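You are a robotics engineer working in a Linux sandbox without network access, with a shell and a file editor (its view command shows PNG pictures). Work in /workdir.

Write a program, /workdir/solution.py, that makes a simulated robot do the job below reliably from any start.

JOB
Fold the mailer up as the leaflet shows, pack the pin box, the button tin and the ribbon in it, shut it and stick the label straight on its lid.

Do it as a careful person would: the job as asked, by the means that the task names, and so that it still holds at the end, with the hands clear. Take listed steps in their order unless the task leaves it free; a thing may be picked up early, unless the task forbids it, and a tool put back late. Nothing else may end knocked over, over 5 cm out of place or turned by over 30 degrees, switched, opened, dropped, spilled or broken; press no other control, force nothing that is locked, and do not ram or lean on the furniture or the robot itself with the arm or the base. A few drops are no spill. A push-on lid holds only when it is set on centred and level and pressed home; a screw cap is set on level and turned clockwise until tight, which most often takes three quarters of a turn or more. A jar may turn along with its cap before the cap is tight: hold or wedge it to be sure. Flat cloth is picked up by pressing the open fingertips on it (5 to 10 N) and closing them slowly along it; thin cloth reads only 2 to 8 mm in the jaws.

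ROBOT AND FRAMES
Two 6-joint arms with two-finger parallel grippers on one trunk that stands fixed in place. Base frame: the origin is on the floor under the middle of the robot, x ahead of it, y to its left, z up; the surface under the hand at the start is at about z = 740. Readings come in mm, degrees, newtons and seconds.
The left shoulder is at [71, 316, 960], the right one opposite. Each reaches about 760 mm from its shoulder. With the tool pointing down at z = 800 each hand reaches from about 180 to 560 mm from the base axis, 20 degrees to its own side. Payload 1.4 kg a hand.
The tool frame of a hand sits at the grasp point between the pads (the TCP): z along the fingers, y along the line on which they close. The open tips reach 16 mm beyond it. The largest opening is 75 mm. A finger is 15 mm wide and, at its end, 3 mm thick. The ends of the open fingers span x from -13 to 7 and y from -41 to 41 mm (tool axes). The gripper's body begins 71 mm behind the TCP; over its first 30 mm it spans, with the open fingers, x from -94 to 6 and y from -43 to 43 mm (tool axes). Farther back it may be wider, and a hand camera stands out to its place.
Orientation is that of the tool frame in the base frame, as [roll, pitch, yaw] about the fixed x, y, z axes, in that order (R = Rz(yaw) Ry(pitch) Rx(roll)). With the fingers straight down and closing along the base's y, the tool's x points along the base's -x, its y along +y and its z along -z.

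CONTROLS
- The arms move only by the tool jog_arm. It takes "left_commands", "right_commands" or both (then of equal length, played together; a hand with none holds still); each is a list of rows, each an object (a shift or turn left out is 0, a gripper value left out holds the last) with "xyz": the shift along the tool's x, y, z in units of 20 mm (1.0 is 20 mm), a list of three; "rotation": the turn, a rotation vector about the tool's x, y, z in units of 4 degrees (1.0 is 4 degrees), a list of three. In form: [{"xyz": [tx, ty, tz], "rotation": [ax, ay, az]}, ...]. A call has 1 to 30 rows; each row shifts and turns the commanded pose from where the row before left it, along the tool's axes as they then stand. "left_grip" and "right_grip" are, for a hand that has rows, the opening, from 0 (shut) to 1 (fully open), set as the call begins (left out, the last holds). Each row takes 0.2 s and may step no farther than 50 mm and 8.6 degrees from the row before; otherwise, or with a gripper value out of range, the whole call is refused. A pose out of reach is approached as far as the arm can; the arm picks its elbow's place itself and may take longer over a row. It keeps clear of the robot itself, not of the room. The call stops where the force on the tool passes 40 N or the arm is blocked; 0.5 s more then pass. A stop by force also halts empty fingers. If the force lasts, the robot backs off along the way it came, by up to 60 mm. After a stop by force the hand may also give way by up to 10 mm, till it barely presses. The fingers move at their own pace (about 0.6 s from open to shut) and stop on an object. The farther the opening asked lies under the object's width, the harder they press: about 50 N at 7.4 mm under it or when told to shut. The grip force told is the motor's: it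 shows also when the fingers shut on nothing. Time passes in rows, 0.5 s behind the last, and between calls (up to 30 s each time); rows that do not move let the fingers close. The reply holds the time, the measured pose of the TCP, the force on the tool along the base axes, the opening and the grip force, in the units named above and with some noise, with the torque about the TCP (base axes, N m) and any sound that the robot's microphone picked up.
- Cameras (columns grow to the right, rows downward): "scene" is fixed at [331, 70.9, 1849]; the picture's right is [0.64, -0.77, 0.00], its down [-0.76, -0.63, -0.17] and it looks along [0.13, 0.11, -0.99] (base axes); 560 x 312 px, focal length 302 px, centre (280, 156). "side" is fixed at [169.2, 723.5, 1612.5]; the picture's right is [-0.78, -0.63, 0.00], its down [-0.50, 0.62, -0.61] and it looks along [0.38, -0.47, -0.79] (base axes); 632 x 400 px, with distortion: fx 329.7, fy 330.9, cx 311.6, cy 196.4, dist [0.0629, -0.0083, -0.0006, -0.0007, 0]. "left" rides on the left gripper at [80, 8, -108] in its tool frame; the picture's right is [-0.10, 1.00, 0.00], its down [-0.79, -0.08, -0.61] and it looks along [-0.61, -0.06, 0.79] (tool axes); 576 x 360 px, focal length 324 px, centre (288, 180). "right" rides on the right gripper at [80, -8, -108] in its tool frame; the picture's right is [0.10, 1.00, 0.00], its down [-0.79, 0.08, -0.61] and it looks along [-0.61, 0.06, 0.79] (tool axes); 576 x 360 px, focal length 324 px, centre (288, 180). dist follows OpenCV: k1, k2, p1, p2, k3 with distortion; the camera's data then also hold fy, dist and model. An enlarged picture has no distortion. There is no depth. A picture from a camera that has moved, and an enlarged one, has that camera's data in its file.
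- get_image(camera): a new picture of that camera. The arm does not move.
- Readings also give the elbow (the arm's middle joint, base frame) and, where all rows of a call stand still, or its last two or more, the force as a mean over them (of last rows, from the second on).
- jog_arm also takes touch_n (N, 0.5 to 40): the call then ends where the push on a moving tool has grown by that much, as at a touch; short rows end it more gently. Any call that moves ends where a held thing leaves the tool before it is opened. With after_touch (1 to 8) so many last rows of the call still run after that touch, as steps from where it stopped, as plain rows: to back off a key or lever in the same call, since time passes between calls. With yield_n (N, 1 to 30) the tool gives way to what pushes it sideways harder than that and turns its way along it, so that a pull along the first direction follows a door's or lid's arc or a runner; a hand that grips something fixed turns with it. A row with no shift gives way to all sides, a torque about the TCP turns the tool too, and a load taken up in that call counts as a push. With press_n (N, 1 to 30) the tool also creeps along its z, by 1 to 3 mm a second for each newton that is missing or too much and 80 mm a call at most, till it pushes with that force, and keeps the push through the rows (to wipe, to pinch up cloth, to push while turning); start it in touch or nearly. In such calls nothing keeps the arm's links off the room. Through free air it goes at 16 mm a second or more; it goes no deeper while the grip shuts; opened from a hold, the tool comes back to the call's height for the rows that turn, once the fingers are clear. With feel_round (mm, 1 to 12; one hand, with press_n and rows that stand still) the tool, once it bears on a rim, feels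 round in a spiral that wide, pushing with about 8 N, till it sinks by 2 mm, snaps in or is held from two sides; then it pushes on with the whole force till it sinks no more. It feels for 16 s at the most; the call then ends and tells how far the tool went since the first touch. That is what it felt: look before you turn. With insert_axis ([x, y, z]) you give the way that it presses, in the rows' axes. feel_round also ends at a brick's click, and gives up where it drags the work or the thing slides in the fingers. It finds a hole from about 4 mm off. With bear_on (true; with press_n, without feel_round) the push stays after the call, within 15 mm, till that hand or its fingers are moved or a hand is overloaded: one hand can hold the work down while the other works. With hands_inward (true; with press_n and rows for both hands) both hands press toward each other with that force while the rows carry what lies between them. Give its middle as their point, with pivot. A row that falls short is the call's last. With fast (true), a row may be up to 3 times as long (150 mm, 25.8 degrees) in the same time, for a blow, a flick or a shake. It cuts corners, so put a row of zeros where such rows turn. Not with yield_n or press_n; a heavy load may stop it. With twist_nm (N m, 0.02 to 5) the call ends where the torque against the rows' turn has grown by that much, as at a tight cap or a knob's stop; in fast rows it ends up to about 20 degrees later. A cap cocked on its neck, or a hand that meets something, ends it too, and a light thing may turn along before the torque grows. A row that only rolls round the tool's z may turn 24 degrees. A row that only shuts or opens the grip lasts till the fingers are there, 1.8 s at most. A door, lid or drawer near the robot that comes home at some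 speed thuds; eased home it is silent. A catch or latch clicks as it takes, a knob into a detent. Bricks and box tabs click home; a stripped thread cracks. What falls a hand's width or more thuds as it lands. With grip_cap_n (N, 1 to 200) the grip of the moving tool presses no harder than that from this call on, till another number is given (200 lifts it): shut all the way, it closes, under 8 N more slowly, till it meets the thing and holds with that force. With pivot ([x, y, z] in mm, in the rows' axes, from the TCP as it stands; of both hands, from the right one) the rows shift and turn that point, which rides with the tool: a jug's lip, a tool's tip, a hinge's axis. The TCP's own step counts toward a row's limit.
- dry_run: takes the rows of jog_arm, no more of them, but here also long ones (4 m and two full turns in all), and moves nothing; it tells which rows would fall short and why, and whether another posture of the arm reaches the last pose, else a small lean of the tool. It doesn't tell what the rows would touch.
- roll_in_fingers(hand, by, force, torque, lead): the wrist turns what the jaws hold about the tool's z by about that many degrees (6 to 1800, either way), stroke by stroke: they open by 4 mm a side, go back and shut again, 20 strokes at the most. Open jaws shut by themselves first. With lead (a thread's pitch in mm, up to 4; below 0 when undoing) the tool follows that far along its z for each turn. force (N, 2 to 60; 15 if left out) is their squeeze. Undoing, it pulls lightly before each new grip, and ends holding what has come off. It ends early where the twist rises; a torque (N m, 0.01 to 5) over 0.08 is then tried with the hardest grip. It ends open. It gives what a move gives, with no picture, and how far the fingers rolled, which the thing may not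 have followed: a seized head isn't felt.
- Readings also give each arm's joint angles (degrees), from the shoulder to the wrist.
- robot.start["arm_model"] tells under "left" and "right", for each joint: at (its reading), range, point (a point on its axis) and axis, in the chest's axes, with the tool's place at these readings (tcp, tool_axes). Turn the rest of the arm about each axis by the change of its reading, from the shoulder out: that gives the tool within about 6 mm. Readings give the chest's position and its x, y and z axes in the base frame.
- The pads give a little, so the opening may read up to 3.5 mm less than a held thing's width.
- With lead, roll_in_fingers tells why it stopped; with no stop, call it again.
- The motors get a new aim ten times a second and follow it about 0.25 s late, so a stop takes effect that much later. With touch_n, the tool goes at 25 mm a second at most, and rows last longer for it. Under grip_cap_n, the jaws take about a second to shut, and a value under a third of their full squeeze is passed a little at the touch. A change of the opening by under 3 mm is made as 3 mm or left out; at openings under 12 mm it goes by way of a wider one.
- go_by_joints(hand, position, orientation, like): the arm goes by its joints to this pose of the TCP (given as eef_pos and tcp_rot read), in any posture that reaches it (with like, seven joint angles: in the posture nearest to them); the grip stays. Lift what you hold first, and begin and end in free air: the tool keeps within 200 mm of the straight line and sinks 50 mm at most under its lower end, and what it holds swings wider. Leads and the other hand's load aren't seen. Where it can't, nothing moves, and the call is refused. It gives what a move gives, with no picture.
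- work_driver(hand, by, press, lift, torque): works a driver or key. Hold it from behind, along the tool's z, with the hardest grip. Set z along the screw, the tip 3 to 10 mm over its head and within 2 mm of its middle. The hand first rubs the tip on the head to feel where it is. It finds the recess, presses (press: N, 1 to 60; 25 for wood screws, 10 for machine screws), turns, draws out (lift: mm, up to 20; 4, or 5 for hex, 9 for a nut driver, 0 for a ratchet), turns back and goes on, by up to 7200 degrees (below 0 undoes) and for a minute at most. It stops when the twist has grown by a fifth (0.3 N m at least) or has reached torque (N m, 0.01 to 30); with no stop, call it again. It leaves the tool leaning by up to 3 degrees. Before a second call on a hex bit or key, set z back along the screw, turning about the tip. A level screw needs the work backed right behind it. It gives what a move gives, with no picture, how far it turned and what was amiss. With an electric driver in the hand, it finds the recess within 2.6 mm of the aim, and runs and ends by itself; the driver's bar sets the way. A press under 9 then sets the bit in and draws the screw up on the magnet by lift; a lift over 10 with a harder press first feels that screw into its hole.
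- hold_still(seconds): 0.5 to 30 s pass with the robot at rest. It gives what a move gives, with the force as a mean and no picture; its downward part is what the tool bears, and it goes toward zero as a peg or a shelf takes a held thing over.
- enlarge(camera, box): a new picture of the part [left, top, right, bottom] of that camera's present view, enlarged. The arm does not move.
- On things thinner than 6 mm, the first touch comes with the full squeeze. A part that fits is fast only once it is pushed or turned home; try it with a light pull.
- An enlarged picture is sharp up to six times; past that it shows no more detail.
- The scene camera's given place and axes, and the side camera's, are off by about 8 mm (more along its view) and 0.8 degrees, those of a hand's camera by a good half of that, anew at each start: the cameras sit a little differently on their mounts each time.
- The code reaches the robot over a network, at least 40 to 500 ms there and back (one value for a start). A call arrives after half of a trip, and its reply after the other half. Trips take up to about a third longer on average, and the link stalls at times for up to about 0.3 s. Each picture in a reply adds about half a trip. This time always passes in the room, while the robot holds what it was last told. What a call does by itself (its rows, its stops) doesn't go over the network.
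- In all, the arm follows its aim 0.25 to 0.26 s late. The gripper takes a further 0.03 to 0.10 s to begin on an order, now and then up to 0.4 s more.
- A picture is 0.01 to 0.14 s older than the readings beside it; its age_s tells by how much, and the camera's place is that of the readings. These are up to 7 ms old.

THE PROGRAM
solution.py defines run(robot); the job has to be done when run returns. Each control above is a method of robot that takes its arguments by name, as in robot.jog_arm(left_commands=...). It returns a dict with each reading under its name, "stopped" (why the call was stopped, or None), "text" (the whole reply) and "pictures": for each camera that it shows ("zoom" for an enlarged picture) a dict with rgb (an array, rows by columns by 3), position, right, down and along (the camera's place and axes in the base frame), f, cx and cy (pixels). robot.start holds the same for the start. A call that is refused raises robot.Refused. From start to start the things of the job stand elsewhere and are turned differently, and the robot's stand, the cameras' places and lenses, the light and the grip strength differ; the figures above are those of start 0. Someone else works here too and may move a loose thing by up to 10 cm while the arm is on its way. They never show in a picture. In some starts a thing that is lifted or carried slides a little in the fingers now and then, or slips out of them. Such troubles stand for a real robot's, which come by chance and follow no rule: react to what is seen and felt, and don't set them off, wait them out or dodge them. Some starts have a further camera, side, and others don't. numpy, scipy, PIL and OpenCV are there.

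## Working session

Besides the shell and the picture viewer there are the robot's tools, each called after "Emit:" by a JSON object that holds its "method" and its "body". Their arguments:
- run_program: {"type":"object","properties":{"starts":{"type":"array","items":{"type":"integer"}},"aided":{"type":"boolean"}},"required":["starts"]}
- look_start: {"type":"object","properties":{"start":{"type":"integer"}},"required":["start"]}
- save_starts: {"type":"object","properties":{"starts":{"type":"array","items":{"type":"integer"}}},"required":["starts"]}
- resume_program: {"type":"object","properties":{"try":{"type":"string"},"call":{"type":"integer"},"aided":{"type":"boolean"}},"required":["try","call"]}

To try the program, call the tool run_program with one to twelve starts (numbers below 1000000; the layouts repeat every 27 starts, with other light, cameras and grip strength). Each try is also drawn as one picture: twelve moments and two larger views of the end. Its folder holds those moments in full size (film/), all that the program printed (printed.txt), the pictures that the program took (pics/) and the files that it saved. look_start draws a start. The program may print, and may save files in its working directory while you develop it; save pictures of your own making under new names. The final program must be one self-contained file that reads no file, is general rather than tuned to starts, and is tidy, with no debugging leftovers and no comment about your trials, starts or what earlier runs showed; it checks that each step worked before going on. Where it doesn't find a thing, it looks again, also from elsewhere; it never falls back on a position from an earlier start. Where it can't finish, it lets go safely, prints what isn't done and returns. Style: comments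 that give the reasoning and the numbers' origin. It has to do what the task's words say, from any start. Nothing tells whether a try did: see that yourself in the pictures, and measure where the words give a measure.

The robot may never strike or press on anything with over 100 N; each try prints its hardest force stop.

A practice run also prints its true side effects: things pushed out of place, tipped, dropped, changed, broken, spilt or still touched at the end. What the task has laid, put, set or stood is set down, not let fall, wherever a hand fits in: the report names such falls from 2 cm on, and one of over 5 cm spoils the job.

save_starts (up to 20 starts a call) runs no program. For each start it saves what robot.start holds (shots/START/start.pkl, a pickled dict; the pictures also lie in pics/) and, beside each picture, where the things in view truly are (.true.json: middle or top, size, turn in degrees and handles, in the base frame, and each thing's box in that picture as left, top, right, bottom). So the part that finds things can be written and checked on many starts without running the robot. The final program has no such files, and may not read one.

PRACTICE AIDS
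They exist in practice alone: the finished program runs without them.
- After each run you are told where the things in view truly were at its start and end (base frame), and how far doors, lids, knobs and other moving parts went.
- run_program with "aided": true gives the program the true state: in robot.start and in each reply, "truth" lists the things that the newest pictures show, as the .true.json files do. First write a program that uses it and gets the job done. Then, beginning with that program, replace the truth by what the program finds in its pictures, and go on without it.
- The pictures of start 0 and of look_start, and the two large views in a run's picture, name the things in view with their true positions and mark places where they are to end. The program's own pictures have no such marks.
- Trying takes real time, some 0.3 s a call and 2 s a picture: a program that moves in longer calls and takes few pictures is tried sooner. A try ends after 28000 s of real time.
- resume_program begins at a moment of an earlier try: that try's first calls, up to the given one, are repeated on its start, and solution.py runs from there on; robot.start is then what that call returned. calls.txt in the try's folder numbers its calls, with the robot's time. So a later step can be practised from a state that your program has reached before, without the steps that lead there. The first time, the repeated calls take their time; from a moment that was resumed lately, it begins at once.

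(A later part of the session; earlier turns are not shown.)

```bash
cd /workdir && cat src/box.py src/plan.py src/work.py
```

```text
# ---------------------------------------------------------------------------------------------- the mailer

def rectangle(u0, u1, v0, v1):
    return [(u0, v0), (u1, v0), (u1, v1), (u0, v1)]


class Panel:
    """A stiff piece of the blank. It hangs on its parent by a crease that lies `at` mm along `out`."""

    def __init__(self, parent, out, at, shape):
        self.parent, self.out, self.at = parent, out, at
        self.hinge, self.axis = at * out + CARD / 2 * Z, np.cross(out, Z)
        self.shape = np.c_[shape, np.full(len(shape), CARD / 2)]
        self.length = np.ptp(self.shape @ self.axis)
        rim = [np.linspace(a, b, int(np.linalg.norm(b - a) / 5) + 1, endpoint=False) for a, b in zip(self.shape, np.roll(self.shape, -1, 0))]
        lo, hi = self.shape.min(0), self.shape.max(0)
        grid = [(u, v, CARD / 2) for u in np.arange(lo[0] + 6, hi[0], 8) for v in np.arange(lo[1] + 6, hi[1], 8)
                if cv2.pointPolygonTest(np.float32(shape), (u, v), True) > 3]
        self.points = np.vstack(rim + [np.reshape(grid, (-1, 3))])


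def cut_panels():
    panels = {'floor': Panel(None, -Y, -49, rectangle(-93.3, 93.3, -49, 49)),
              'front wall': Panel('floor', -Y, 49, mirrored(FRONT[1:] + [(90.5, -49)])),
              'back wall': Panel('floor', Y, 49, rectangle(-90.5, 90.5, 49, 110.3)),
              'lid': Panel('back wall', Y, 110, rectangle(-82.6, 82.6, 110, 205)),
              'tuck flap': Panel('lid', Y, 205, mirrored(FLAP))}
    for name, s in (('right', 1), ('left', -1)):
        for part, parent, at, shape in (('front ear', 'front wall', 90, np.array(EAR) * [1, -1]), ('back ear', 'back wall', 90, EAR),
                                        ('lid wing', 'lid', 82.2, WING), ('outer wall', 'floor', 93.3, rectangle(93.3, 154.2, -50, 50)),
                                        ('wall top', name + ' outer wall', 154.2, rectangle(154.2, 161.2, -46.2, 46.2)),
                                        ('inner wall', name + ' wall top', 161.2, [(161.2, -46), (220.2, -43.2), (220.2, 43.2), (161.2, 46)])):
            panels[f'{name} {part}'] = Panel(parent, s * X, at, np.array(shape) * [s, 1])
    return panels


PANELS = cut_panels()
HANDIEST = on_table(425, 0, -90)        # nearer, a leaning hand meets the trunk; farther, the wrists run out of reach


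def on_side(name, side):
    return name if side > 0 else ' '.join({'right': 'left', 'left': 'right'}.get(word, word) for word in name.split())


class Mailer:
    """Where the mailer stands (M) and how far each crease is folded, in degrees.

    The floor's angle is that by which the lid's weight has tipped it up about its back edge."""

    def __init__(self, M, angles=None):
        self.M, self.angles = M, dict(dict.fromkeys(PANELS, 0.0), **(angles or {}))
        self.frames = {}
        for name, panel in PANELS.items():
            self.frames[name] = self.frames.get(panel.parent, M) @ about(panel.hinge, panel.axis, self.angles[name])

    def folded(self, angles, side=1):
        return Mailer(self.M, {**self.angles, **{on_side(name, side): deg for name, deg in angles.items()}}) if angles else self

    def carried(self, D):
        return self if np.array_equal(D, np.eye(4)) else Mailer(self.M @ D, self.angles)

    def points(self, names):
        return np.vstack([np.empty((0, 3))] + [apply(self.frames[n], PANELS[n].points) for n in names])


# ---------------------------------------------------------------------------------------------- keeping clear

class Thing:
    """A block, or a round thing, that stands at the pose T of its foot. The arms keep berth mm away from it."""

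    def __init__(self, T, size, berth=10):
        self.T, self.size, self.berth = T, vec(*size), berth
        half = np.maximum(self.size / 2 + berth - 10, 1)
        grid = np.array(list(itertools.product(*[np.linspace(-1, 1, min(int(h / 7) + 2, 15)) for h in half])))
        grid = grid[np.abs(grid).max(1) == 1]
        if size[0] == size[1]:
            grid[:, :2] /= np.maximum(1, np.linalg.norm(grid[:, :2], axis=1, keepdims=True))
        self.points = apply(T, grid * half + self.size / 2 * Z)


class Space:
    """What one arm has to keep clear of: things {name: points}, the mailer and the other arm.

    Its fingers, but nothing else of it, may meet what is named in touch."""

    def __init__(self, things, mailer, ground, span, touch, other):
        self.ground, self.span, self.other = ground, span, other
        self.things = np.vstack([np.empty((0, 3))] + [pts for name, pts in things.items() if name not in touch])
        # Card that lies flat counts as table.
        self.card, self.touched = (pts[pts[:, 2] > TABLE + 5] for pts in map(mailer.points, (set(PANELS) - set(touch), set(PANELS) & set(touch))))
        self.touched = np.vstack([self.touched] + [pts for name, pts in things.items() if name in touch])

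    def margins(self, shape):
        """Room to spare in mm, beyond what the errors of each kind of obstacle call for."""
        pts, radii = shape.points()
        behind = (shape.T[:3, 3] - pts) @ shape.T[:3, 2]
        out = {'trunk': shape.from_trunk() - 3, 'table': (pts[:, 2] - radii - self.ground + np.interp(behind, [0, 70], [12, -3])).min(),
               'walls': (np.minimum(pts[:, 1] - self.span[0], self.span[1] - pts[:, 1]) - radii).min() + 40}
        if self.other:
            out['arm'] = shape.from_arm(self.other) - 8
        if len(self.things):
            out['things'] = min(shape.from_fingers(self.things).min(), shape.from_rest(self.things).min()) - 10
        if len(self.card):
            out['card'] = min(shape.from_fingers(self.card).min() - 1, shape.from_rest(self.card).min() - 4)
        if len(self.touched):
            out['touched'] = shape.from_rest(self.touched).min() - 2
        return out

    def route(self, arm, goal, *widths):
        """Motor angles from the arm's aim to the goal: two random trees are grown till they meet, then cut short."""
        start, rng = arm.aim_q, np.random.default_rng(0)

        def spare_at(q):
            return min(self.margins(Shape(arm, q, widths[int(sweep(q - start) > sweep(q - goal))])).values())

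        ends = [(q, min(spare_at(q), WIDE_BERTH) - 2) for q in (start, goal)]

        def free(a, b):
            n = int(sweep(b - a) / 12) + 1
            for i in rng.permutation(n):
                q = a + (b - a) * (i + 1) / n
                if spare_at(q) < min([WIDE_BERTH] + [spare + 0.08 * sweep(q - end) for end, spare in ends]):
                    return False
            return True

        trees, way = ([[start]], [[goal]]), [start, goal] if free(start, goal) else None
        for attempt in range(1500):
            if way:
                break
            mine, theirs = trees[attempt % 2], trees[1 - attempt % 2]
            # Less of the second and third joints lifts the hand, and above the work there is mostly room.
            wish = start + (goal - start) * rng.uniform() + rng.normal(vec(0, -12, -8, 0, 0, 0), vec(20, 15, 20, 25, 25, 30))
            wish = np.clip(wish, arm.chain.lo + 4, arm.chain.hi - 4)
            branch = min(mine, key=lambda b: sweep(wish - b[-1]))
            q = branch[-1] + (wish - branch[-1]) * min(1, rng.uniform(30, 160) / sweep(wish - branch[-1]))
            if free(branch[-1], q):
                mine.append(branch + [q])
                link = min(theirs, key=lambda b: sweep(q - b[-1]))
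                if free(q, link[-1]):
                    way = (mine[-1] + link[::-1])[::-1 if attempt % 2 else 1]
        if not way:
            raise Trouble(f'the {arm.name} arm finds no clear way')
        rows, i = [], 0
        while i < len(way) - 1:
            j = next(j for j in range(len(way) - 1, i, -1) if j == i + 1 or free(way[i], way[j]))
            n = int(max(sweep(way[j] - way[i]) / 36, np.abs(way[j] - way[i])[[0, 3, 4, 5]].sum() / 9)) + 1
            rows += list(np.linspace(way[i], way[j], n + 1)[1:])
            i = j
        return rows


WIDE_BERTH = 20


def sweep(dq):
    """About how far the hand moves, in mm, when the joints turn by dq."""
    return np.linalg.norm(dq * vec(7, 7, 6, 4.5, 3.3, 2.2))


# ---------------------------------------------------------------------------------------------- strokes
# A stroke is written for the mailer's right side, in its frame, and mirrored for the left. Each comes in several
# variants (mostly ways to lean the hand), and the one is taken that the arm reaches with the most room.

def lean(toward, tilt, camera):
    """Tool axes: fingers down, the camera's side at one heading, and then the hand leaned toward another."""
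    return turn(way(toward + 90), tilt) @ axes(-Z, x=way(camera))


class Key:
    """One moment of a stroke. The inner face of one fingertip (finger: its side of the tool's y) is at point."""

    def __init__(self, point, R, width, finger=0, push=(0, 0, 0), angles=None):
        self.point, self.R, self.width, self.finger, self.push, self.angles = vec(*point), R, width, finger, vec(*push), angles or {}
        self.behind = 0                         # how far behind the fingertips the push acts
        self.carried = np.eye(4)                # where the hand has taken the mailer by then

    def moved(self, by, **changes):
        key = copy.copy(self)
        key.__dict__.update(changes, point=self.point + by)
        return key

    def back(self, mm):
        return self.moved(-mm * self.R[:, 2], push=0 * Z)

    def placed(self, M, side):
        """The pose between the fingertips, the push, and where on the tool that acts."""
        M, flip, contact = M @ self.carried, vec(side, 1, 1), self.finger * self.width / 2 * Y
        T = pose(flip * (self.point - self.R @ contact), flip[:, None] * self.R * vec(1, side, 1))
        return M @ T, M[:3, :3] @ (flip * self.push), side * contact - self.behind * Z


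class Stroke:
    """A variant of a stroke for one arm. make(**how) gives its keys; cost ranks it among the others."""

    def __init__(self, arm, side, make, how, cost, touch):
        self.arm, self.side, self.make, self.how, self.cost, self.touch = arm, side, make, how, cost, [on_side(name, side) for name in touch]
        self.shapes = []

    def keys(self):
        return self.make(**self.how)

    def revise(self, **how):
        self.keys = self.make(**self.how | how)


def variants(arms, make, touch, side=None, **ranges):
    """Strokes for all combinations of the ranges {name: {value: cost}}; side is each arm's own unless given."""
    return [Stroke(arm, side or arm.side, make, dict(zip(ranges, values)), sum(r[v] for r, v in zip(ranges.values(), values)), touch)
            for arm in arms for values in itertools.product(*ranges.values())]


def around(best, step, below, above, cost=1.0):
    return {best + i * step: cost * abs(i) ** 1.3 for i in range(-below, above + 1)}


def crowding(spare):
    """Cost of having little room: none from 10 mm on, and steep where the margins are used up."""
    return 0.4 * max(0, 10 - spare) + 2 * max(0, -spare)


SWINGS = (40, -70, -35, 0)
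NO_PLAN = (np.inf,)     # a plan is its score, the lower the better, followed by its strokes


def best_of(plans):
    return min(plans, key=lambda plan: plan[0], default=NO_PLAN)


def strokes_of(plan):
    if plan is NO_PLAN:
        raise Trouble('the hands have no room for it')
    note(f'{plan[0]:.1f}', *plan[1:]) #dev
    return plan[1:]


class Bench:
    """The robot, the mailer and the things around it."""

    def __init__(self, body):
        self.body, self.mailer, self.table = body, Mailer(HANDIEST), None      # where to aim the cameras till it is seen
        self.ground = TABLE + 90                # the hands stay above this till the things on the table have been found
        self.span = (-380, 380)                 # in y; a wall may stand close beyond the trunk and the table, as far as that is seen
        self.things, self.packed = {}, {}       # those that are packed are kept in the mailer's frame
        self.holder = None                      # the stroke of a hand that has the mailer in its jaws

    def supposing(self, M=None, angles=None, **changes):
        """A copy to plan with, in which the mailer stands at M or has these angles."""
        other = copy.copy(self)
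        other.__dict__.update(changes, mailer=Mailer(self.mailer.M if M is None else M, self.mailer.angles).folded(angles))
        return other

    def angle(self, name, side=1):
        return self.mailer.angles[on_side(name, side)]

    def expect(self, angles, side=1):
        self.mailer = self.mailer.folded(angles, side)

    def on_top(self, x, y):
        return cv2.pointPolygonTest(self.table, (x, y), False) > 0

    def widen(self, *ys):
        self.span = min(*self.span, *ys), max(*self.span, *ys)

    def space(self, mailer, touch=(), other=None):
        packed = {name: apply(mailer.M, thing.points) for name, thing in self.packed.items()}
        return Space({name: thing.points for name, thing in self.things.items()} | packed, mailer, self.ground, self.span, touch, other)

    # ------------------------------------------------------------------ planning

    def examine(self, stroke, least):
        """Find the stroke's postures and the room that they leave; give up once it is under least."""
        arm, stroke.shapes, spare, q = stroke.arm, [], np.inf, None
        stroke.why = {} #dev
        for key in stroke.keys:
            T, push, contact = key.placed(self.mailer.M, stroke.side)
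            q, left = arm.solve(T) if q is None else arm.follow(T, q)
            spare = min(spare, 2 * arm.room(q) - 3 - 3 * left)
            why(stroke, reach=2 * arm.room(q) - 3 - 3 * left) #dev
            if spare >= least and np.linalg.norm(push) > 2:
                # The robot checks the posture that it is aimed at, which under a push lies far from the true one.
                aimed = arm.strained(q, push, contact)
                stroke.shapes.append(Shape(arm, aimed - arm.bend(aimed), key.width))
                spare = min(spare, stroke.shapes[-1].from_trunk() - 8, 2 * arm.room(aimed))
                why(stroke, aimtrunk=stroke.shapes[-1].from_trunk() - 8, aim=2 * arm.room(aimed)) #dev
            if spare >= least:
                stroke.shapes.append(Shape(arm, q, key.width))
                mailer = self.mailer.folded(key.angles, stroke.side).carried(key.carried)
                margins = self.space(mailer, stroke.touch).margins(stroke.shapes[-1])
                spare = min(spare, *margins.values())
                why(stroke, **margins) #dev
            if spare < least:
                break
        return spare

    def ranked(self, strokes, beside, count=1):
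        """Plans for the best few of the strokes, while the other arm passes through the shapes beside[arm]."""
        found = []
        for stroke in sorted(strokes, key=lambda stroke: stroke.cost):
            limit = found[count - 1][0] if len(found) >= count else 45
            if stroke.cost >= limit:
                break
            least = max(-6, np.interp(limit - stroke.cost, [0, 4, 52], [10, 0, -20]))      # the inverse of crowding
            spare = self.examine(stroke, least)
            for other in beside.get(stroke.arm, ()):
                if spare >= least:
                    spare = min([shape.from_arm(other) - 8 for shape in stroke.shapes] + [spare])
                    why(stroke, arm=min([shape.from_arm(other) - 8 for shape in stroke.shapes])) #dev
            if spare >= least:
                found = sorted(found + [(stroke.cost + crowding(spare), stroke)], key=lambda plan: plan[0])
        return found[:count]

    def plan(self, strokes):
        """The best of the strokes, with the other arm at rest."""
        return best_of(self.ranked(strokes, {self.body.other(arm): [Shape(arm, self.lookout(arm), 75)] for arm in self.body.arms}))

    def plan_pair(self, strokes, helpers):
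        """One of the strokes, and one of helpers(other arm) to go with it."""
        best = NO_PLAN
        for score, stroke in self.ranked(strokes, {}, 4):
            if score < best[0] - 2:
                other = self.body.other(stroke.arm)
                best = best_of([best] + [(score + extra, stroke, helper) for extra, helper in self.ranked(helpers(other), {other: stroke.shapes})])
        return best

    # ------------------------------------------------------------------ free air

    def travel(self, arm, q, width, load=0):
        """To the posture q, clear of everything known. Empty jaws go to width on the way."""
        arm.load = load
        try:
            other = self.body.other(arm)
            rows = self.space(self.mailer, other=Shape(other, other.aim_q, other.width)).route(arm, q, arm.width, width)
        finally:
            arm.load = 0
        if load:
            return self.body.play({arm: rows})
        if abs(width - 75 * arm.grip) > 1 and len(rows) > 1:
            self.body.play({arm: rows[:len(rows) // 2]})
            rows = rows[len(rows) // 2:]
        arm.grip = width / 75
        self.body.play({arm: rows}, grip_cap_n=200)

    def approach(self, stroke, load=0):
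        """To the stroke's first key."""
        key = stroke.keys[0]
        q, left = stroke.arm.solve(key.placed(self.mailer.M, stroke.side)[0])
        if left > 8:
            raise Trouble(f'the {stroke.arm.name} arm cannot reach its work')
        self.travel(stroke.arm, q, key.width, load)

    def lookout(self, arm):
        """High and to its own side, where an arm hides little from above and its camera sees the walls end on."""
        y = np.clip(0.6 * self.mailer.M[1, 3] - 490 * arm.side, self.span[0] + 20, self.span[1] - 20)
        return arm.watching(apply(self.mailer.M, (0, 30, 50)), vec(290, y, 1040))

    def parks(self, arm, *swings):
        """Postures with the hand drawn in high and swung inward by so many degrees, as far as there is room."""
        postures = [vec(swing, -15, 105, 82, 90, 0) for swing in swings]
        return [q for q in postures if min(self.space(self.mailer).margins(Shape(arm, q, 75)).values()) > 5]

    def rest(self, *arms):
        for arm in arms:
            q = self.lookout(arm)
            if sweep(q - arm.aim_q) > 45 or arm.grip < 1:
                self.travel(arm, q, 75)

    def back_off(self):
        """After a mishap: end every push, open the jaws a little and draw the hands back, the one that holds last."""
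        holder, self.holder = self.holder, None
        for arm in sorted(self.body.arms, key=lambda arm: bool(holder) and arm is holder.arm):
            T, rows = arm.now, [arm.q]
            if T[2, 3] < TABLE + 215:
                for mm in (0, 0, 0, 15, 30, 45, 60):
                    rows.append(arm.follow(shifted(T, mm * unit(Z / 3 - T[:3, 2])), rows[-1], lever=60)[0])
                arm.push = np.zeros(3)
                self.body.play({arm: rows[:3]})
                arm.grip = min(1, (arm.width + 14 * (arm.width > 1)) / 75)
                self.body.play({arm: rows})

    # ------------------------------------------------------------------ looking

    def see(self, cameras, loose=(), others=()):
        """Fit the mailer to new pictures; others are further likely states. Gives how far it was off, and how well it fits."""
        guesses = [self.mailer.folded(angles) for angles in ({}, *others)]
        pics = [self.body.close_up(camera, np.vstack([guess.points(PANELS) for guess in guesses])) for camera in cameras]
        self.mailer, share = RIM.search(guesses, pics, loose)
        surveyed(self, guesses, loose, pics, share) #dev
        return np.dot(gap(self.mailer.M, guesses[0].M), (1, 2)), share

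    def survey(self, loose=(), others=()):
        """Look at the mailer from above and from both sides, till it is where the cameras were aimed."""
        for _ in range(4):
            self.rest(*self.body.arms)
            angles = self.mailer.angles
            off, share = self.see(('scene', 'left', 'right'), loose, others)
            if off < 40 and share > 0.2:
                return
            self.mailer = Mailer(self.mailer.M, angles)
            loose = loose if share > 0.2 else RIM.names[1:]
        raise Trouble('the mailer cannot be made out')

    def viewpoints(self):
        """Names of cameras to try, one after the other, with the arms parked elsewhere in between."""
        yield 'scene'
        for swing in SWINGS:
            for arm in self.body.arms:
                for q in self.parks(arm, swing):
                    self.travel(arm, q, 75)
            yield from ('scene', 'left', 'right')

    def uncover(self, point):
        """Take an arm aside that hides the point from the scene camera."""
        for arm in self.body.arms:
            postures = [arm.aim_q, self.lookout(arm)] + self.parks(arm, *SWINGS[::-1])
            clear = [q for q in postures if not Shape(arm, q, 75).hides(point, self.body.overhead[:3, 3])]
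            if clear and clear[0] is not arm.aim_q:
                self.travel(arm, clear[0], 75)

    def standing(self, name, T):
        """The pose T, at the height of what the thing would lie on there."""
        def over(F, size):
            return (np.abs(apply(inv(F), T[:3, 3])[:2]) < vec(*size[:2]) / 2).all()
        on_board = 'board' not in self.things or over(self.things['board'].T, SIZES['board'])
        height = SIZES['feeder'][2] if name == 'label' else CARD if over(self.mailer.M, (186, 98)) else SIZES['board'][2] * on_board
        return shifted(on_table(*T[:2, 3], heading(T[:, 0])), height * Z)

    def inspect(self, name, camera, T, reach=14, sway=90):
        """The thing's pose if a close-up shows it near T and in T's plane, else None."""
        outline = Outline(name, self.body.close_up(camera, T[None, :3, 3], max(SIZES[name]) / 2 + reach + 15), T)
        x, score = outline.refine(np.zeros(3), reach, sway)
        inspected(self, name, camera, outline, x, score) #dev
        return outline.placed(x) if score > CLEARLY else None

    def find(self, name, likely=None):
        """A thing's pose: where it is likely to be, or else anywhere on the table."""
        def places(camera):
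            if likely is not None:
                yield likely
            whole = Outline(name, self.body.look(camera), self.standing(name, on_table(520, 0, 0)))
            yield from map(whole.placed, whole.candidates(350, 750))

        if likely is not None:
            self.uncover(likely[:3, 3])
        for camera in self.viewpoints():
            for T in places(camera):
                T = self.inspect(name, camera, self.standing(name, T))
                if T is not None:
                    return T
        raise Trouble(f'the {name} is nowhere to be seen')

    def begin(self, stroke, load=0):
        """To the stroke's first key, with the other arm out of the way. Someone may have moved the mailer meanwhile."""
        other, planned = self.body.other(stroke.arm), self.mailer
        self.rest(other)
        self.approach(stroke, load)
        off, _ = self.see(('scene', other.name))
        self.mailer = Mailer(self.mailer.M, planned.angles)
        if off > 10:
            raise Moved('the mailer was moved')
        self.mailer = planned

    # ------------------------------------------------------------------ at the work

    def go(self, stroke, *keys, mm=15, deg=6, squeeze=0, **options):
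        """Along straight lines through the keys, with the jaws as the first has them."""
        arm = stroke.arm
        rows, A, q, push = [], arm.aim, arm.aim_q, arm.push
        for key in keys:
            B, next_push, arm.contact = key.placed(self.mailer.M, stroke.side)
            d, a = gap(A, B)
            n = int(max(d / mm, a / deg, np.linalg.norm(next_push - push) / 5) * 0.999) + 1
            for t in np.arange(1, n + 1) / n:
                q, left = arm.follow(between(A, B, t), q)
                if left > 0.5:
                    q, left = arm.follow(between(A, B, t), q, lever=50)     # at a joint's end the hand leans a little instead
                if left > 8:
                    raise Trouble(f'the {arm.name} arm cannot reach its work')
                rows.append(np.r_[q, push + t * (next_push - push)])
            A, push = B, next_push
        arm.grip = max(0, keys[0].width - squeeze) / 75
        self.body.play({arm: rows}, **options)

    def poise(self, stroke, *keys, **options):
        """As go, but ending in free air and as exactly as the joints allow."""
        self.go(stroke, *keys, **options)
        self.body.settle(stroke.arm)

    def pinch(self, stroke, key):
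        """Shut the jaws on card, which they read as 2 to 2.6 mm."""
        self.go(stroke, key, key, key, squeeze=CARD)
        if not 1 < stroke.arm.width < 6:
            raise Trouble(f'the {stroke.arm.name} jaws missed the card')

    def insist(self, stroke, *keys, within=3, **options):
        """As go, against card that pushes back: at each key the push grows till the fingertip is there. True if it is."""
        extra = np.zeros(3)
        for key in keys:
            for _ in range(6):
                self.go(stroke, *[key.moved(0, push=key.push + extra)] * 2, mm=8, **options)
                frame = self.mailer.M[:3, :3] * vec(stroke.side, 1, 1)
                miss = (key.point - self.fingertip(stroke, key.finger)) * vec(0, 1, 1)
                if np.linalg.norm(miss) < within:
                    break
                extra += 0.8 * stroke.arm.force_for(frame @ miss) @ frame
                extra /= max(1, np.linalg.norm(extra) / 8)
            peek(self, f'{_} {key.point} {key.push + extra}', stroke, key.finger) #dev
            if np.linalg.norm(miss) > 3 * within:
                return False
        return True

    def fingertip(self, stroke, finger=0):
        """Where a fingertip is, in the stroke's own frame."""
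        p = apply(stroke.arm.now, stroke.side * finger * stroke.arm.width / 2 * Y)
        return apply(inv(self.mailer.M), p) * vec(stroke.side, 1, 1)

    def follow_holder(self):
        """The mailer goes where the hand that holds it goes."""
        held, now = self.holder.keys[3].placed(np.eye(4), self.holder.side)[0], self.holder.arm.now
        yaw = heading((now @ inv(held))[:, 1]) - 90
        self.mailer = Mailer(on_table(*(now[:3, 3] - turn(Z, yaw) @ held[:3, 3])[:2], yaw), self.mailer.angles)

    @contextlib.contextmanager
    def gripped(self, stroke):
        """One hand holds a panel meanwhile. The stroke's keys: above, around it, shut, and pressing down."""
        above, around_it, shut, upright = stroke.keys[:4]
        self.begin(stroke)
        self.poise(stroke, around_it)
        self.pinch(stroke, shut)
        self.holder = stroke
        self.go(stroke, upright, squeeze=CARD)
        self.expect(upright.angles)
        self.follow_holder()
        yield
        self.follow_holder()
        self.go(stroke, stroke.keys[2], squeeze=CARD)
        self.go(stroke, *[stroke.keys[1]] * 2, stroke.keys[0])
        self.holder = None
        self.expect(stroke.keys[0].angles)

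    @contextlib.contextmanager
    def pressed(self, stroke):
        """One hand presses the mailer down meanwhile. The stroke's keys: above, near, in touch, and pressing."""
        self.begin(stroke)
        self.poise(stroke, stroke.keys[1])
        self.go(stroke, *stroke.keys[2:4], mm=4)
        yield
        self.go(stroke, *stroke.keys[2::-1])
```

```bash
cd /workdir && cat src/move.py src/fold.py | head -c 29000
```

```text
# ---------------------------------------------------------------------------------------------- holding and moving the mailer

LID_TOP = 62.0          # height of the shut lid
EFFORT = 5              # by how much a plan's score has to gain for a move of the mailer to be worth it


def by_front_wall(bench, arm, D=None):
    """The jaws take the front wall from above, stand it upright and press the mailer down by it, or take it along by D."""
    wall = PANELS['front wall']

    def make(u, tilt, rest=bench.angle('front wall')):
        def at(deg, width, force=0):
            point = apply(about(wall.hinge, wall.axis, deg), (u, -88, CARD / 2))
            return Key(point, turn(wall.axis, deg - 90) @ lean(0, tilt, 0), width, push=-force * Z, angles={'front wall': deg})
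        keys = [at(rest, 36).back(55), at(rest, 36), at(rest, CARD), at(90, CARD, 9 if D is None else 1)]
        return keys if D is None else keys + along(keys[3], D) + [key.moved(0, carried=D) for key in keys[1::-1]]

    return variants([arm], make, ['front wall'], u=around(55, 10, 3, 1), tilt=around(42, 8, 4, 0, 2 if D is None else 0.5))


def along(key, D):
    return [key.moved(0, carried=between(np.eye(4), D, t)) for t in np.linspace(0, 1, 4)]


def by_pressing(bench, D, places, height):
    """Two fingertips press on level card and take it along by D: they grip it twice as well as the table does."""
    def make(u, toward, tilt):
        R = lean(toward, tilt, toward)
        down = Key((u, -8, height + 6 * abs(R[2, 0])), R, 56, angles={'floor': 0})
        keys = [down.back(45).moved((10 + bench.angle('floor')) * Z, angles={}), down.moved(8 * Z), down, down.moved(0, push=-10 * Z)]
        shift = apply(D, down.point) - down.point
        dragging = down.moved(0, push=keys[3].push + 4.5 * shift / max(np.linalg.norm(shift), 10))
        return keys + along(dragging, D) + [key.moved(0, carried=D) for key in keys[::-3]]

    headings = {base + off: abs(off) / 10 for base in (0, 180) for off in (0, -20, 20, -40, 40)}
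    return variants(bench.body.arms, make, ['lid'] * (height > CARD), side=1, u=dict.fromkeys(places, 0), toward=headings, tilt=around(0, 15, 1, 2))


def move_toward(bench, goal):
    """One leg of the way; pressing fingertips slip by a fifth of it, and must stay on their panel."""
    M, shut = bench.mailer.M, bench.angle('lid') > 80
    walled = bench.angle('front wall') > 50 and not shut
    most = 1 / max(1, *np.divide(gap(M, goal), (220, 45) if walled else (110, 35)))
    for share in (most, 0.6 * most, 0.3 * most):
        D = inv(M) @ between(M, goal, share)
        if walled:
            _, *strokes = bench.plan([stroke for arm in bench.body.arms for stroke in by_front_wall(bench, arm, D)])
        else:
            _, *strokes = bench.plan(by_pressing(bench, D, (0,), LID_TOP) if shut else by_pressing(bench, D, (124, -124), CARD))
        for stroke in strokes:
            note(f'move {goal[:2, 3].round()} {heading(goal[:, 0]):.0f} x{share:.1f}', stroke) #dev
            if walled:
                with bench.gripped(stroke):
                    bench.go(stroke, *stroke.keys[4:8], squeeze=CARD)
            else:
                with bench.pressed(stroke):
                    bench.go(stroke, *stroke.keys[4:9], mm=12, deg=5)
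                    bench.mailer = bench.mailer.carried(D)
                bench.mailer = Mailer(between(M, goal, 0.85 * share), bench.mailer.angles)
            return
    raise Trouble('no hand has room to move the mailer')


def likely_places(bench, strokes):
    """Poses that the mailer can be slid to, first those that promise room for strokes like these (planned at HANDIEST)."""
    M, things = bench.mailer.M, cKDTree(np.vstack([thing.points for thing in bench.things.values()]))
    card = apply(inv(M), bench.mailer.points(PANELS))
    feet = cv2.convexHull(np.float32(card[(card[:, 2] < 25) & (card[:, 1] > -90), :2]))[:, 0]
    parts = [np.c_[shape.points()] for stroke in strokes for shape in stroke.shapes]
    hands = np.unique(12 * np.round(np.vstack(parts + [np.r_[HANDIEST[:3, 3], 0]]) / 12), axis=0)
    hands = hands[hands[:, 2] - hands[:, 3] < TABLE + 110]

    def room(pts, radii=0):
        return (np.minimum(things.query(pts, distance_upper_bound=80)[0], 80) - radii).min()

    def awkward(T):
        off = np.r_[T[:2, 3] - HANDIEST[:2, 3], heading(T[:, 0]) + 90] / (45, 170, 22)
        spare = room(apply(T @ inv(HANDIEST), hands[:, :3]), hands[:, 3]) - 15
        return off @ off + np.dot(gap(M, T), (1 / 100, 1 / 35)) + min(0.3 * crowding(spare), 9)

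    grid = [on_table(*x) for x in itertools.product(range(305, 486, 30), range(-280, 321, 40), range(-135, -44, 15))]
    tightest = min(18, room(apply(M, card)) - 2)
    for T in sorted(grid, key=awkward):
        if (room(apply(T, card)) > 22 and all(room(apply(between(M, T, t), card)) > tightest for t in np.arange(0.1, 1, 0.1))
                and all(bench.on_top(*apply(T, (*foot, 0))[:2]) for foot in feet)):
            yield T


def make_room(bench, plan):
    """The strokes of plan(bench). The mailer is moved first if they would have much more room elsewhere."""
    here = plan(bench)
    free = plan(bench.supposing(HANDIEST, things={})) if here[0] > EFFORT else here
    for _ in range(2):
        if here[0] < free[0] + EFFORT:
            break
        best = here[0] - EFFORT, None
        for n, T in zip(range(24), likely_places(bench, free[1:])):
            best = best_of([best, (plan(bench.supposing(T))[0], T)])
            if best[0] < free[0] + 1.5 + 0.7 * n:
                break
        print(f'  here {here[0]:.1f} free {free[0]:.1f} best {best[0]:.1f} after', n) #dev
        if best[1] is None:
            break
        for _ in range(4):
            move_toward(bench, best[1])
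            bench.survey()
            far, turned = gap(bench.mailer.M, best[1])
            if far < 25 and turned < 7:
                break
        here = plan(bench)
        if here[0] < best[0] + EFFORT:
            break
    return strokes_of(here)


class Step:
    """One thing to achieve: plan finds its strokes, do makes them, and done judges by what was seen afterwards."""
    tries = 4
    needs = ()          # steps that have to hold first
    loose = ()          # creases that may have any angle afterwards
    others = ()         # how several creases lie if it fails

    def __init__(self, bench, what):
        self.bench, self.what, self.made = bench, what, 0

    def attempt(self):
        self.do(*make_room(self.bench, self.plan))

    def look(self):
        self.bench.survey(self.loose, self.others)

    def achieve(self):
        why, self.made = 'it did not stay', 0
        for _ in range(self.tries + 3):
            if self.done() or self.made >= self.tries:
                break
            for step in self.needs:
                step.achieve()
            announce(self) #dev
            try:
                self.attempt()
                self.made += 1
            except Trouble as trouble:
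                print('  TROUBLE', trouble) #dev
                why, self.made = trouble, self.made + (not isinstance(trouble, Moved))
                self.bench.back_off()
            self.look()
        if not self.done():
            raise Trouble(f'could not {self.what} ({why})')


# ---------------------------------------------------------------------------------------------- folding

SIDE_PANELS = ['right outer wall', 'right wall top', 'right inner wall']
FARTHEST = 160          # a wall stays upright only if bent to its crease's end at 150 degrees; the hand leads by 10
SETTING = 6             # seconds till a fold has set as far as it will
SPRING = 0.025          # N mm with which a crease pushes back, per mm of its length and degree past where it rests


def finger_toward(R, direction):
    return int(np.sign(R[:, 1] @ direction))


class Crease:
    """A panel's crease in a stroke's frame, at the place `along` it (u or v of the flat blank).

    A finger that comes from the side reaches `depth` mm past the panel's side edge."""

    def __init__(self, mailer, name, side, along, depth=0):
        panel, flip = PANELS[on_side(name, side)], vec(side, 1, 1)
        F = inv(mailer.M) @ mailer.frames[panel.parent]
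        self.name, self.rest, self.spring, self.depth = name, mailer.angles[on_side(name, side)], SPRING * panel.length, depth
        self.point = flip * apply(F, panel.hinge + flip * np.abs(panel.axis) * along)
        self.flat, self.up = flip * (F[:3, :3] @ panel.out), flip * F[:3, 2]

    def outward(self, deg):
        return cos(deg) * self.flat + sin(deg) * self.up

    def standoff(self, deg, R):
        """From the middle of the card to between the tips of shut fingers that touch it."""
        x, y, z = self.outward(deg + 90) @ R
        return CARD / 2 + max(max(6 * x, np.interp(back, FINGER_BACK, FINGER_HEEL) * x) + np.interp(back, FINGER_BACK, FINGER_THICK) * abs(y) - back * z
                              for back in (0, self.depth))

    def key(self, deg, radius, R, lean_on=0.0):
        """Shut fingers hold the panel at this angle. A crease gives way by half of what it is bent beyond 10 degrees."""
        force = self.spring * max(0, deg - max(self.rest, (deg - 10) / 2)) / radius
        point = self.point + radius * self.outward(deg) - self.standoff(deg, R) * self.outward(deg + 90)
        return Key(point, R, 0, 0, force * (self.outward(deg + 90) - lean_on * self.outward(deg)), {self.name: max(deg, self.rest)})

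    def polar(self, point, R):
        """Angle of the panel and radius that fingertips at point stand for."""
        a, b = (point - self.point) @ self.flat, (point - self.point) @ self.up
        deg, radius = wrap(heading((a, b)) - 90) + 90, np.hypot(a, b)
        return deg + np.degrees(self.standoff(deg + 8, R) / radius), radius


def stays(deg):
    """What stays of a fold that was held for some seconds."""
    return 0.63 * (deg - 10)


class LiftEdge(Step):
    """Lift the edge of a small flat panel off the table, where nothing can get under it; on any one of the sides.

    One fingertip presses on the card behind the crease and the other stands on the table at the edge. The jaws close,
    but not so far that the first could slide over the crease, and the hand tips about it. A third of that stays."""

    def __init__(self, bench, name, v, sides):
        super().__init__(bench, 'lift the ' + on_side(name, sides[0]))
        self.name, self.v, self.sides, self.loose = name, v, sides, [on_side(name, side) for side in sides]
        self.edge = PANELS[name].shape[:, 0].max()
        self.length = self.edge - PANELS[name].at
        self.span = min(self.length + 10, 64)

    def done(self):
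        return any(lifted(self.bench, self.name, side) for side in self.sides)

    def plan(self, bench):
        def make(deg, tilt):
            R = turn(Y, 3) @ lean(-90, tilt, -90)
            pivot, inner = vec(self.edge - self.span, self.v, CARD + 6 * sin(abs(tilt))), finger_toward(R, -X)
            down = Key(pivot - 7 * X, R, self.span + 11, inner)
            tipped = [Key(pivot - 2 * X, turn(Y, -a) @ R, self.span, inner, -20 * Z, {self.name: a}) for a in np.linspace(0, deg, 4)]
            return [down.moved(45 * Z), down.moved(5 * Z), down.moved(0, push=-3 * Z)] + tipped + [tipped[-1].back(25).moved(25 * Z, width=75)]

        ranges = dict(deg=around(60 if self.length < 50 else 50, 7, 3, 0, 2), tilt=around(0, 8, 1, 3, 1.5))
        return bench.plan([stroke for side in self.sides for stroke in variants(bench.body.arms, make, [self.name], side, **ranges)])

    def do(self, stroke):
        bench, (_, near, down, *tipped, away) = self.bench, stroke.keys
        bench.begin(stroke)
        bench.poise(stroke, near)
        bench.go(stroke, down, mm=2)
        bench.go(stroke, *[tipped[0].moved(0, push=down.push)] * 2, grip_cap_n=13)
        bench.go(stroke, tipped[0])
        bench.go(stroke, tipped[0], *tipped, deg=12, mm=40, squeeze=self.span - self.length + 5, fast=True)
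        peek(bench, 'tipped', stroke, down.finger) #dev
        bench.go(stroke, tipped[-1].moved(0, width=75, push=0 * Z), away, grip_cap_n=200)
        bench.expect({self.name: 20}, stroke.side)


def lifted(bench, name, side):
    """Is the panel's free edge high enough for a fingertip to get under it?"""
    name = on_side(name, side)
    edge = PANELS[name].shape[side * PANELS[name].shape[:, 0] > np.abs(PANELS[name].shape[:, 0]).max() - 1].mean(0)
    return apply(bench.mailer.frames[name], edge)[2] > TABLE + 10


def by_ear(name, deg, ear_deg, slant, camera):
    """The jaws hold a wall's ear, coming from slant degrees above the ear's own direction."""
    f, ear = PANELS[name].out[1], 'right ' + name.replace('wall', 'ear')
    angles = {'floor': 0, name: deg, ear: ear_deg}
    F = about(PANELS[name].hinge, PANELS[name].axis, deg) @ about(PANELS[ear].hinge, PANELS[ear].axis, ear_deg)
    return Key(apply(F, (110, f * 85, CARD / 2)), F[:3, :3] @ axes(-way(f * slant), camera * f * way(f * slant - 90)), CARD,
               push=-np.interp(deg, [100, 130, 155], [4, 7, 11]) * Z, angles=angles)


def wall_stroke(bench, name, arm, slant, camera):
    """How far one grip can take a wall. The ear's crease is a free joint on the way: bend it as the arm needs."""
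    touch = [name, 'right ' + name.replace('wall', 'ear')]
    rest, ear_rest = (bench.angle(part, arm.side) for part in touch)
    rest -= bench.angle('floor')            # a tipped floor comes down as the back wall is lifted

    def opened(held, lying):
        """Turned as they will hold the ear, but centred on it as it lies, and the lower finger above the table."""
        key, card = (by_ear(name, *degs, slant, camera) for degs in (held, lying))
        key = card.moved(15 * (key.R - card.R)[:, 2], R=key.R, width=48, push=0 * Z)
        key.point[2] = max(key.point[2], 4 + 24 * abs(key.R[2, 1]))
        return [key.moved(42 * turn(PANELS[name].axis, lying[0]) @ vec(cos(lying[1]), 0, sin(lying[1]))), key]

    def fits(*keys, touch=touch):
        return bench.examine(Stroke(arm, arm.side, lambda: keys, {}, 0, touch), 3) >= 3

    for cost, deg, ear_deg in sorted((late / 5 + abs(bent) / 15, rest + late, ear_rest + bent) for late in (0, 6, 12) for bent in (0, 12, -12, 24, -24)):
        # Only where the wall still lies flat may the lower finger wedge the ear up on its way in.
        if fits(by_ear(name, deg, ear_deg, slant, camera)) and fits(*opened((deg, ear_deg), (rest, ear_rest)), touch=touch if rest < 15 else ()):
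            break
    else:
        return None
    path = [(deg, ear_deg)]
    for deg in np.linspace(deg, FARTHEST, int((FARTHEST - deg) / 9) + 2)[1:]:
        # Past upright the ear's lower edge meets the flat side wall unless the ear is bent back.
        most = np.interp(deg, [85, 100, 126, 155], [65, 14, -2, -48])
        wish = min(most - 4, np.interp(deg, [90, 155], [ear_rest, -52]))
        steps = sorted(path[-1][1] + vec(0, 7, -7, 14, -14, -20), key=lambda ear_deg: abs(ear_deg - wish))
        ear_deg = next((e for e in steps if -70 < e < most and fits(by_ear(name, deg, e, slant, camera))), None)
        if ear_deg is None:
            break
        path.append((deg, ear_deg))
    home = [step for step in path if step[0] > stays(path[-1][0]) - 3][::-1]
    keys = opened(path[0], (rest, ear_rest)) + [by_ear(name, *step, slant, camera) for step in path + home] + opened(home[-1], home[-1])[::-1]
    stroke = Stroke(arm, arm.side, lambda: keys, {}, cost + (FARTHEST - path[-1][0]) / 4, touch)
    stroke.info = slant, camera, np.array(path)[[0, -1]].T.round() #dev
    return stroke if stays(path[-1][0]) > min(rest + 6, 88) else None


class FoldWall(Step):
    """The jaws take a wall by an ear and turn it about its crease, which needs no second hand, but several grips."""
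    tries = 7

    def __init__(self, bench, name, wish, enough):
        super().__init__(bench, 'fold up the ' + name)
        self.name, self.ear, self.wish, self.enough = name, 'right ' + name.replace('wall', 'ear'), wish, enough
        self.needs = [LiftEdge(bench, self.ear, 75 * PANELS[name].out[1], (1, -1))]
        self.loose = [name, self.ear, on_side(self.ear, -1), 'back wall', 'lid']

    def done(self):
        return self.bench.angle(self.name) - self.bench.angle('floor') >= max(self.enough, self.wish - 2 * max(0, self.made - 1))

    def plan(self, bench):
        arms = [arm for arm in bench.body.arms if lifted(bench, self.ear, arm.side)]
        return bench.plan(filter(None, [wall_stroke(bench, self.name, arm, slant, camera) for arm in arms for slant in range(0, 66, 8) for camera in (1, -1)]))

    def do(self, stroke):
        bench, keys = self.bench, stroke.keys
        top = int(np.argmax([key.angles[self.name] for key in keys]))
        bench.begin(stroke)
        bench.poise(stroke, keys[1])
        bench.pinch(stroke, keys[2].moved(0, push=-Z))
        bench.go(stroke, *keys[2:top + 1], squeeze=CARD)
        bench.body.wait(SETTING)
        peek(bench, 'held', stroke) #dev
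        bench.go(stroke, *keys[top:-2], squeeze=CARD)
        bench.go(stroke, keys[-2], *keys[-2:])
        bench.expect({**keys[-1].angles, self.name: min(90, stays(keys[top].angles[self.name]))}, stroke.side)


def lid_frame(lid, flap=0, wall=90):
    """The tuck flap's frame; with the flap straight, that is the lid's too."""
    return functools.reduce(np.dot, [about(PANELS[name].hinge, PANELS[name].axis, deg) for name, deg in (('back wall', wall), ('lid', lid), ('tuck flap', flap))])


def by_flap(u, v, slant, lid, flap, wall=90):
    """The jaws hold the flap from its free edge, slanting to their own side, their tips at u, v of the flat blank."""
    F = lid_frame(lid, flap, wall)
    return Key(apply(F, (u, v, CARD / 2)), F[:3, :3] @ axes(-way(90 - slant), way(-slant)), CARD, angles={'back wall': wall, 'lid': lid, 'tuck flap': flap})


def by_lid(bench, arm, lid, force):
    """The jaws reach over the straight flap down to the lid, hold that at this angle and press the mailer down by it."""
    def make(u, slant):
        shut = by_flap(u, 195, slant, rest, 0, wall)
        opened = shut.moved(0, width=40)
        return [opened.back(85), opened, shut, by_flap(u, 195, slant, lid, 0).moved(0, push=-force * Z)]

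    rest, wall = bench.angle('lid'), bench.angle('back wall')
    return variants([arm], make, ['lid', 'tuck flap'], u=around(55, 10, 2, 1), slant=around(25, 10, 2, 1))


class FoldEar(Step):
    """Shut fingers sweep an ear in. The other hand holds the ear's wall, which the least outward force would unfold."""
    MOST = 140

    def __init__(self, bench, arm, name):
        super().__init__(bench, 'fold in the ' + on_side(name, arm.side))
        self.arm, self.name, self.wall = arm, name, PANELS[name].parent
        self.loose = [on_side(name, arm.side), self.wall]

    def done(self):
        return self.bench.angle(self.name, self.arm.side) > 80 - 3 * self.made

    def plan(self, bench):
        front, held = self.wall == 'front wall', bench.supposing(angles={self.wall: 90})
        crease = Crease(held.mailer, self.name, self.arm.side, -59 if front else 59)

        def make(toward, tilt):
            R = lean(toward, tilt, toward - 90)
            behind = crease.key(crease.rest, 36, R).moved(-14 * crease.outward(crease.rest + 90))
            sweep = [crease.key(deg, 37, R, lean_on=-np.interp(deg, [90, 125], [0, 0.4])) for deg in np.linspace(crease.rest, self.MOST, 7)]
            sweep = [key.moved(0, push=0.85 * key.push - 0.45 * np.linalg.norm(key.push) * Z) for key in sweep]
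            home = [crease.key(deg, radius, R).moved(0, push=0 * Z, angles={self.name: max(deg, 85)}) for deg, radius in ((120, 37), (90, 38), (60, 43))]
            return [behind.moved(40 * X + 20 * Z), behind] + sweep + home + [home[-1].back(50)]

        strokes = variants([self.arm], make, [self.name], toward=around(-5 if front else -20, 8, 2, 1), tilt=around(56, 6, 2, 0))
        return held.plan_pair(strokes, lambda arm: by_front_wall(bench, arm) if front else by_lid(bench, arm, bench.angle('lid'), 5))

    def do(self, stroke, holder):
        bench, keys = self.bench, stroke.keys
        with bench.gripped(holder):
            bench.approach(stroke)
            bench.poise(stroke, keys[1])
            bench.go(stroke, *keys[2:9], mm=10)
            bench.body.wait(SETTING)
            peek(bench, f'{keys[8].point} {keys[8].push}', stroke) #dev
            bench.go(stroke, *keys[9:], mm=10)
            bench.expect({self.name: 85}, stroke.side)


class RaiseSide(Step):
    """Shut fingers lift the inner wall's edge, slide on to the outer wall and push that upright."""

    def __init__(self, bench, arm):
        super().__init__(bench, f'raise the {arm.name} side')
        self.arm, self.loose = arm, [on_side(name, arm.side) for name in SIDE_PANELS[::2]]
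        self.needs = [LiftEdge(bench, SIDE_PANELS[2], -28, [arm.side])]

    def done(self):
        return self.bench.angle(SIDE_PANELS[0], self.arm.side) > 38

    def plan(self, bench):
        crease = Crease(bench.mailer, SIDE_PANELS[0], self.arm.side, 0)

        def make(toward, tilt, roll):
            R = lean(toward, tilt, toward + roll)
            keys = [Key((u, 0, z), R, 0) for u, z in ((245, 55), (232, 5), (198, 5), (188, 30), (155, 40))]
            keys += [crease.key(deg, 42, R) for deg in (65, 80, 90)]
            return keys + [Key((u, 0, z), R, 0, angles={SIDE_PANELS[0]: 50}) for u, z in ((150, 45), (190, 90))]

        strokes = variants([self.arm], make, SIDE_PANELS, toward=around(0, 15, 2, 2), tilt=around(55, 6, 2, 0), roll=around(-90, 30, 0, 2))
        return bench.supposing(angles={'front wall': 90}).plan_pair(strokes, functools.partial(by_front_wall, bench))

    def do(self, stroke, holder):
        bench, keys = self.bench, stroke.keys
        with bench.gripped(holder):
            bench.approach(stroke)
            bench.poise(stroke, keys[1])
            bench.go(stroke, *keys[2:8], mm=10)
            bench.body.wait(4)
            peek(bench, f'{keys[7].point}', stroke) #dev
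            bench.go(stroke, *keys[8:])
            bench.expect(keys[-1].angles, stroke.side)


def straddle(outer, top, inner, height, radius, force, pitch, v):
    """One fingertip on the outer wall at this height, the other on the inner wall at this radius."""
    angles = dict(zip(SIDE_PANELS, (outer, top, inner)))
    frames = Mailer(np.eye(4), angles).frames
    a, b = (apply(frames[name], vec(PANELS[name].at + r, 0, 0)) for name, r in ((SIDE_PANELS[0], height), (SIDE_PANELS[2], radius)))
    R = turn(Y, heading((a[0] - b[0], b[2] - a[2]))) @ lean(-90, pitch, -90)
    return Key((a + b) / 2 + v * Y, R, np.linalg.norm(a - b), angles=angles, push=-force * Z)


LATCHED = dict(zip(SIDE_PANELS + ['right front ear', 'right back ear', 'front wall', 'back wall'], (90, 80, 100, 90, 90, 90, 90)))


class RollSide(Step):
    """One fingertip backs the outer wall while the other takes the inner wall over and down.

    That leaves the tab above its slot, as the narrow wall top bends less than the inner wall. So the palm presses on
    the wall top, and the hand twists till the inner fingertip has the tab home; shut jaws would hold it back."""
    SPRUNG = dict(zip(SIDE_PANELS, (52, 36, 66)))       # what stays if the tab does not catch

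    def __init__(self, bench, arm):
        super().__init__(bench, f'roll the {arm.name} inner wall over')
        self.arm, self.needs = arm, [RaiseSide(bench, arm)]
        self.others = [{on_side(name, arm.side): deg for name, deg in angles.items()} for angles in (LATCHED, self.SPRUNG)]

    def done(self):
        outer, top, inner = (self.bench.angle(name, self.arm.side) for name in SIDE_PANELS)
        return outer > 80 and top + inner > 160

    @staticmethod
    def pressing(twist, force, lift=0, width=15):
        T = about(vec(89.5, 0, 65), Y, -twist) @ pose(vec(89.5, 25, 12 + lift), lean(-90, 44, -90))
        return Key(T[:3, 3], T[:3, :3], width, push=-force * Z, angles=LATCHED).moved(0, behind=PALM)

    def plan(self, bench):
        def make(pitch, v):
            keys = [straddle(*step, pitch, v) for step in (
                (80, 10, 40, 48, 40, 0), (83, 30, 60, 48, 40, 2), (85, 45, 75, 46, 40, 2), (86, 55, 90, 33, 40, 3), (88, 65, 100, 22, 42, 3))]
            pressed = [self.pressing(7, 16), self.pressing(0, 0, 10, 40), self.pressing(0, 0, 70, 40)]
            return [keys[0].moved(by * X, angles={}) for by in (110, 60)] + keys + pressed

        strokes = variants([self.arm], make, list(LATCHED)[:5], pitch=around(42, 6, 4, 0), v=around(15, 8, 3, 0))
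        return bench.supposing(angles={'front wall': 90}).plan_pair(strokes, functools.partial(by_front_wall, bench))

    def latch(self, stroke):
        """True once the tab is heard to click."""
        bench, pressing = self.bench, self.pressing
        for force in (15, 18, 20):
            bench.go(stroke, *[pressing(0, 0, 8)] * 3)
            bench.go(stroke, pressing(-3, 4), *[pressing(-3, 10)] * 3, *[pressing(0, force)] * 5, mm=3)
            for twist in (6, 12, 16, 16, 8, 18):
                if 'click' not in bench.body.heard:
                    bench.go(stroke, *[pressing(twist, force)] * 4, deg=2)
            peek(bench, f'{force}', stroke) #dev
            bench.go(stroke, pressing(4, 0), pressing(0, 0, 4))
            if 'click' in bench.body.heard:
                return True
        return False

    def do(self, stroke, holder):
        bench, (*rolling, _, opened, away) = self.bench, stroke.keys
        with bench.gripped(holder):
            bench.approach(stroke)
            bench.body.heard = ''
            for key in rolling[2:]:
                bench.go(stroke, key, mm=8)
            latched = self.latch(stroke)
            bench.go(stroke, opened, opened, away)
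            bench.expect(LATCHED if latched else self.SPRUNG, stroke.side)
            if latched:     # the front wall now stays upright
                holder.revise(rest=90)
```

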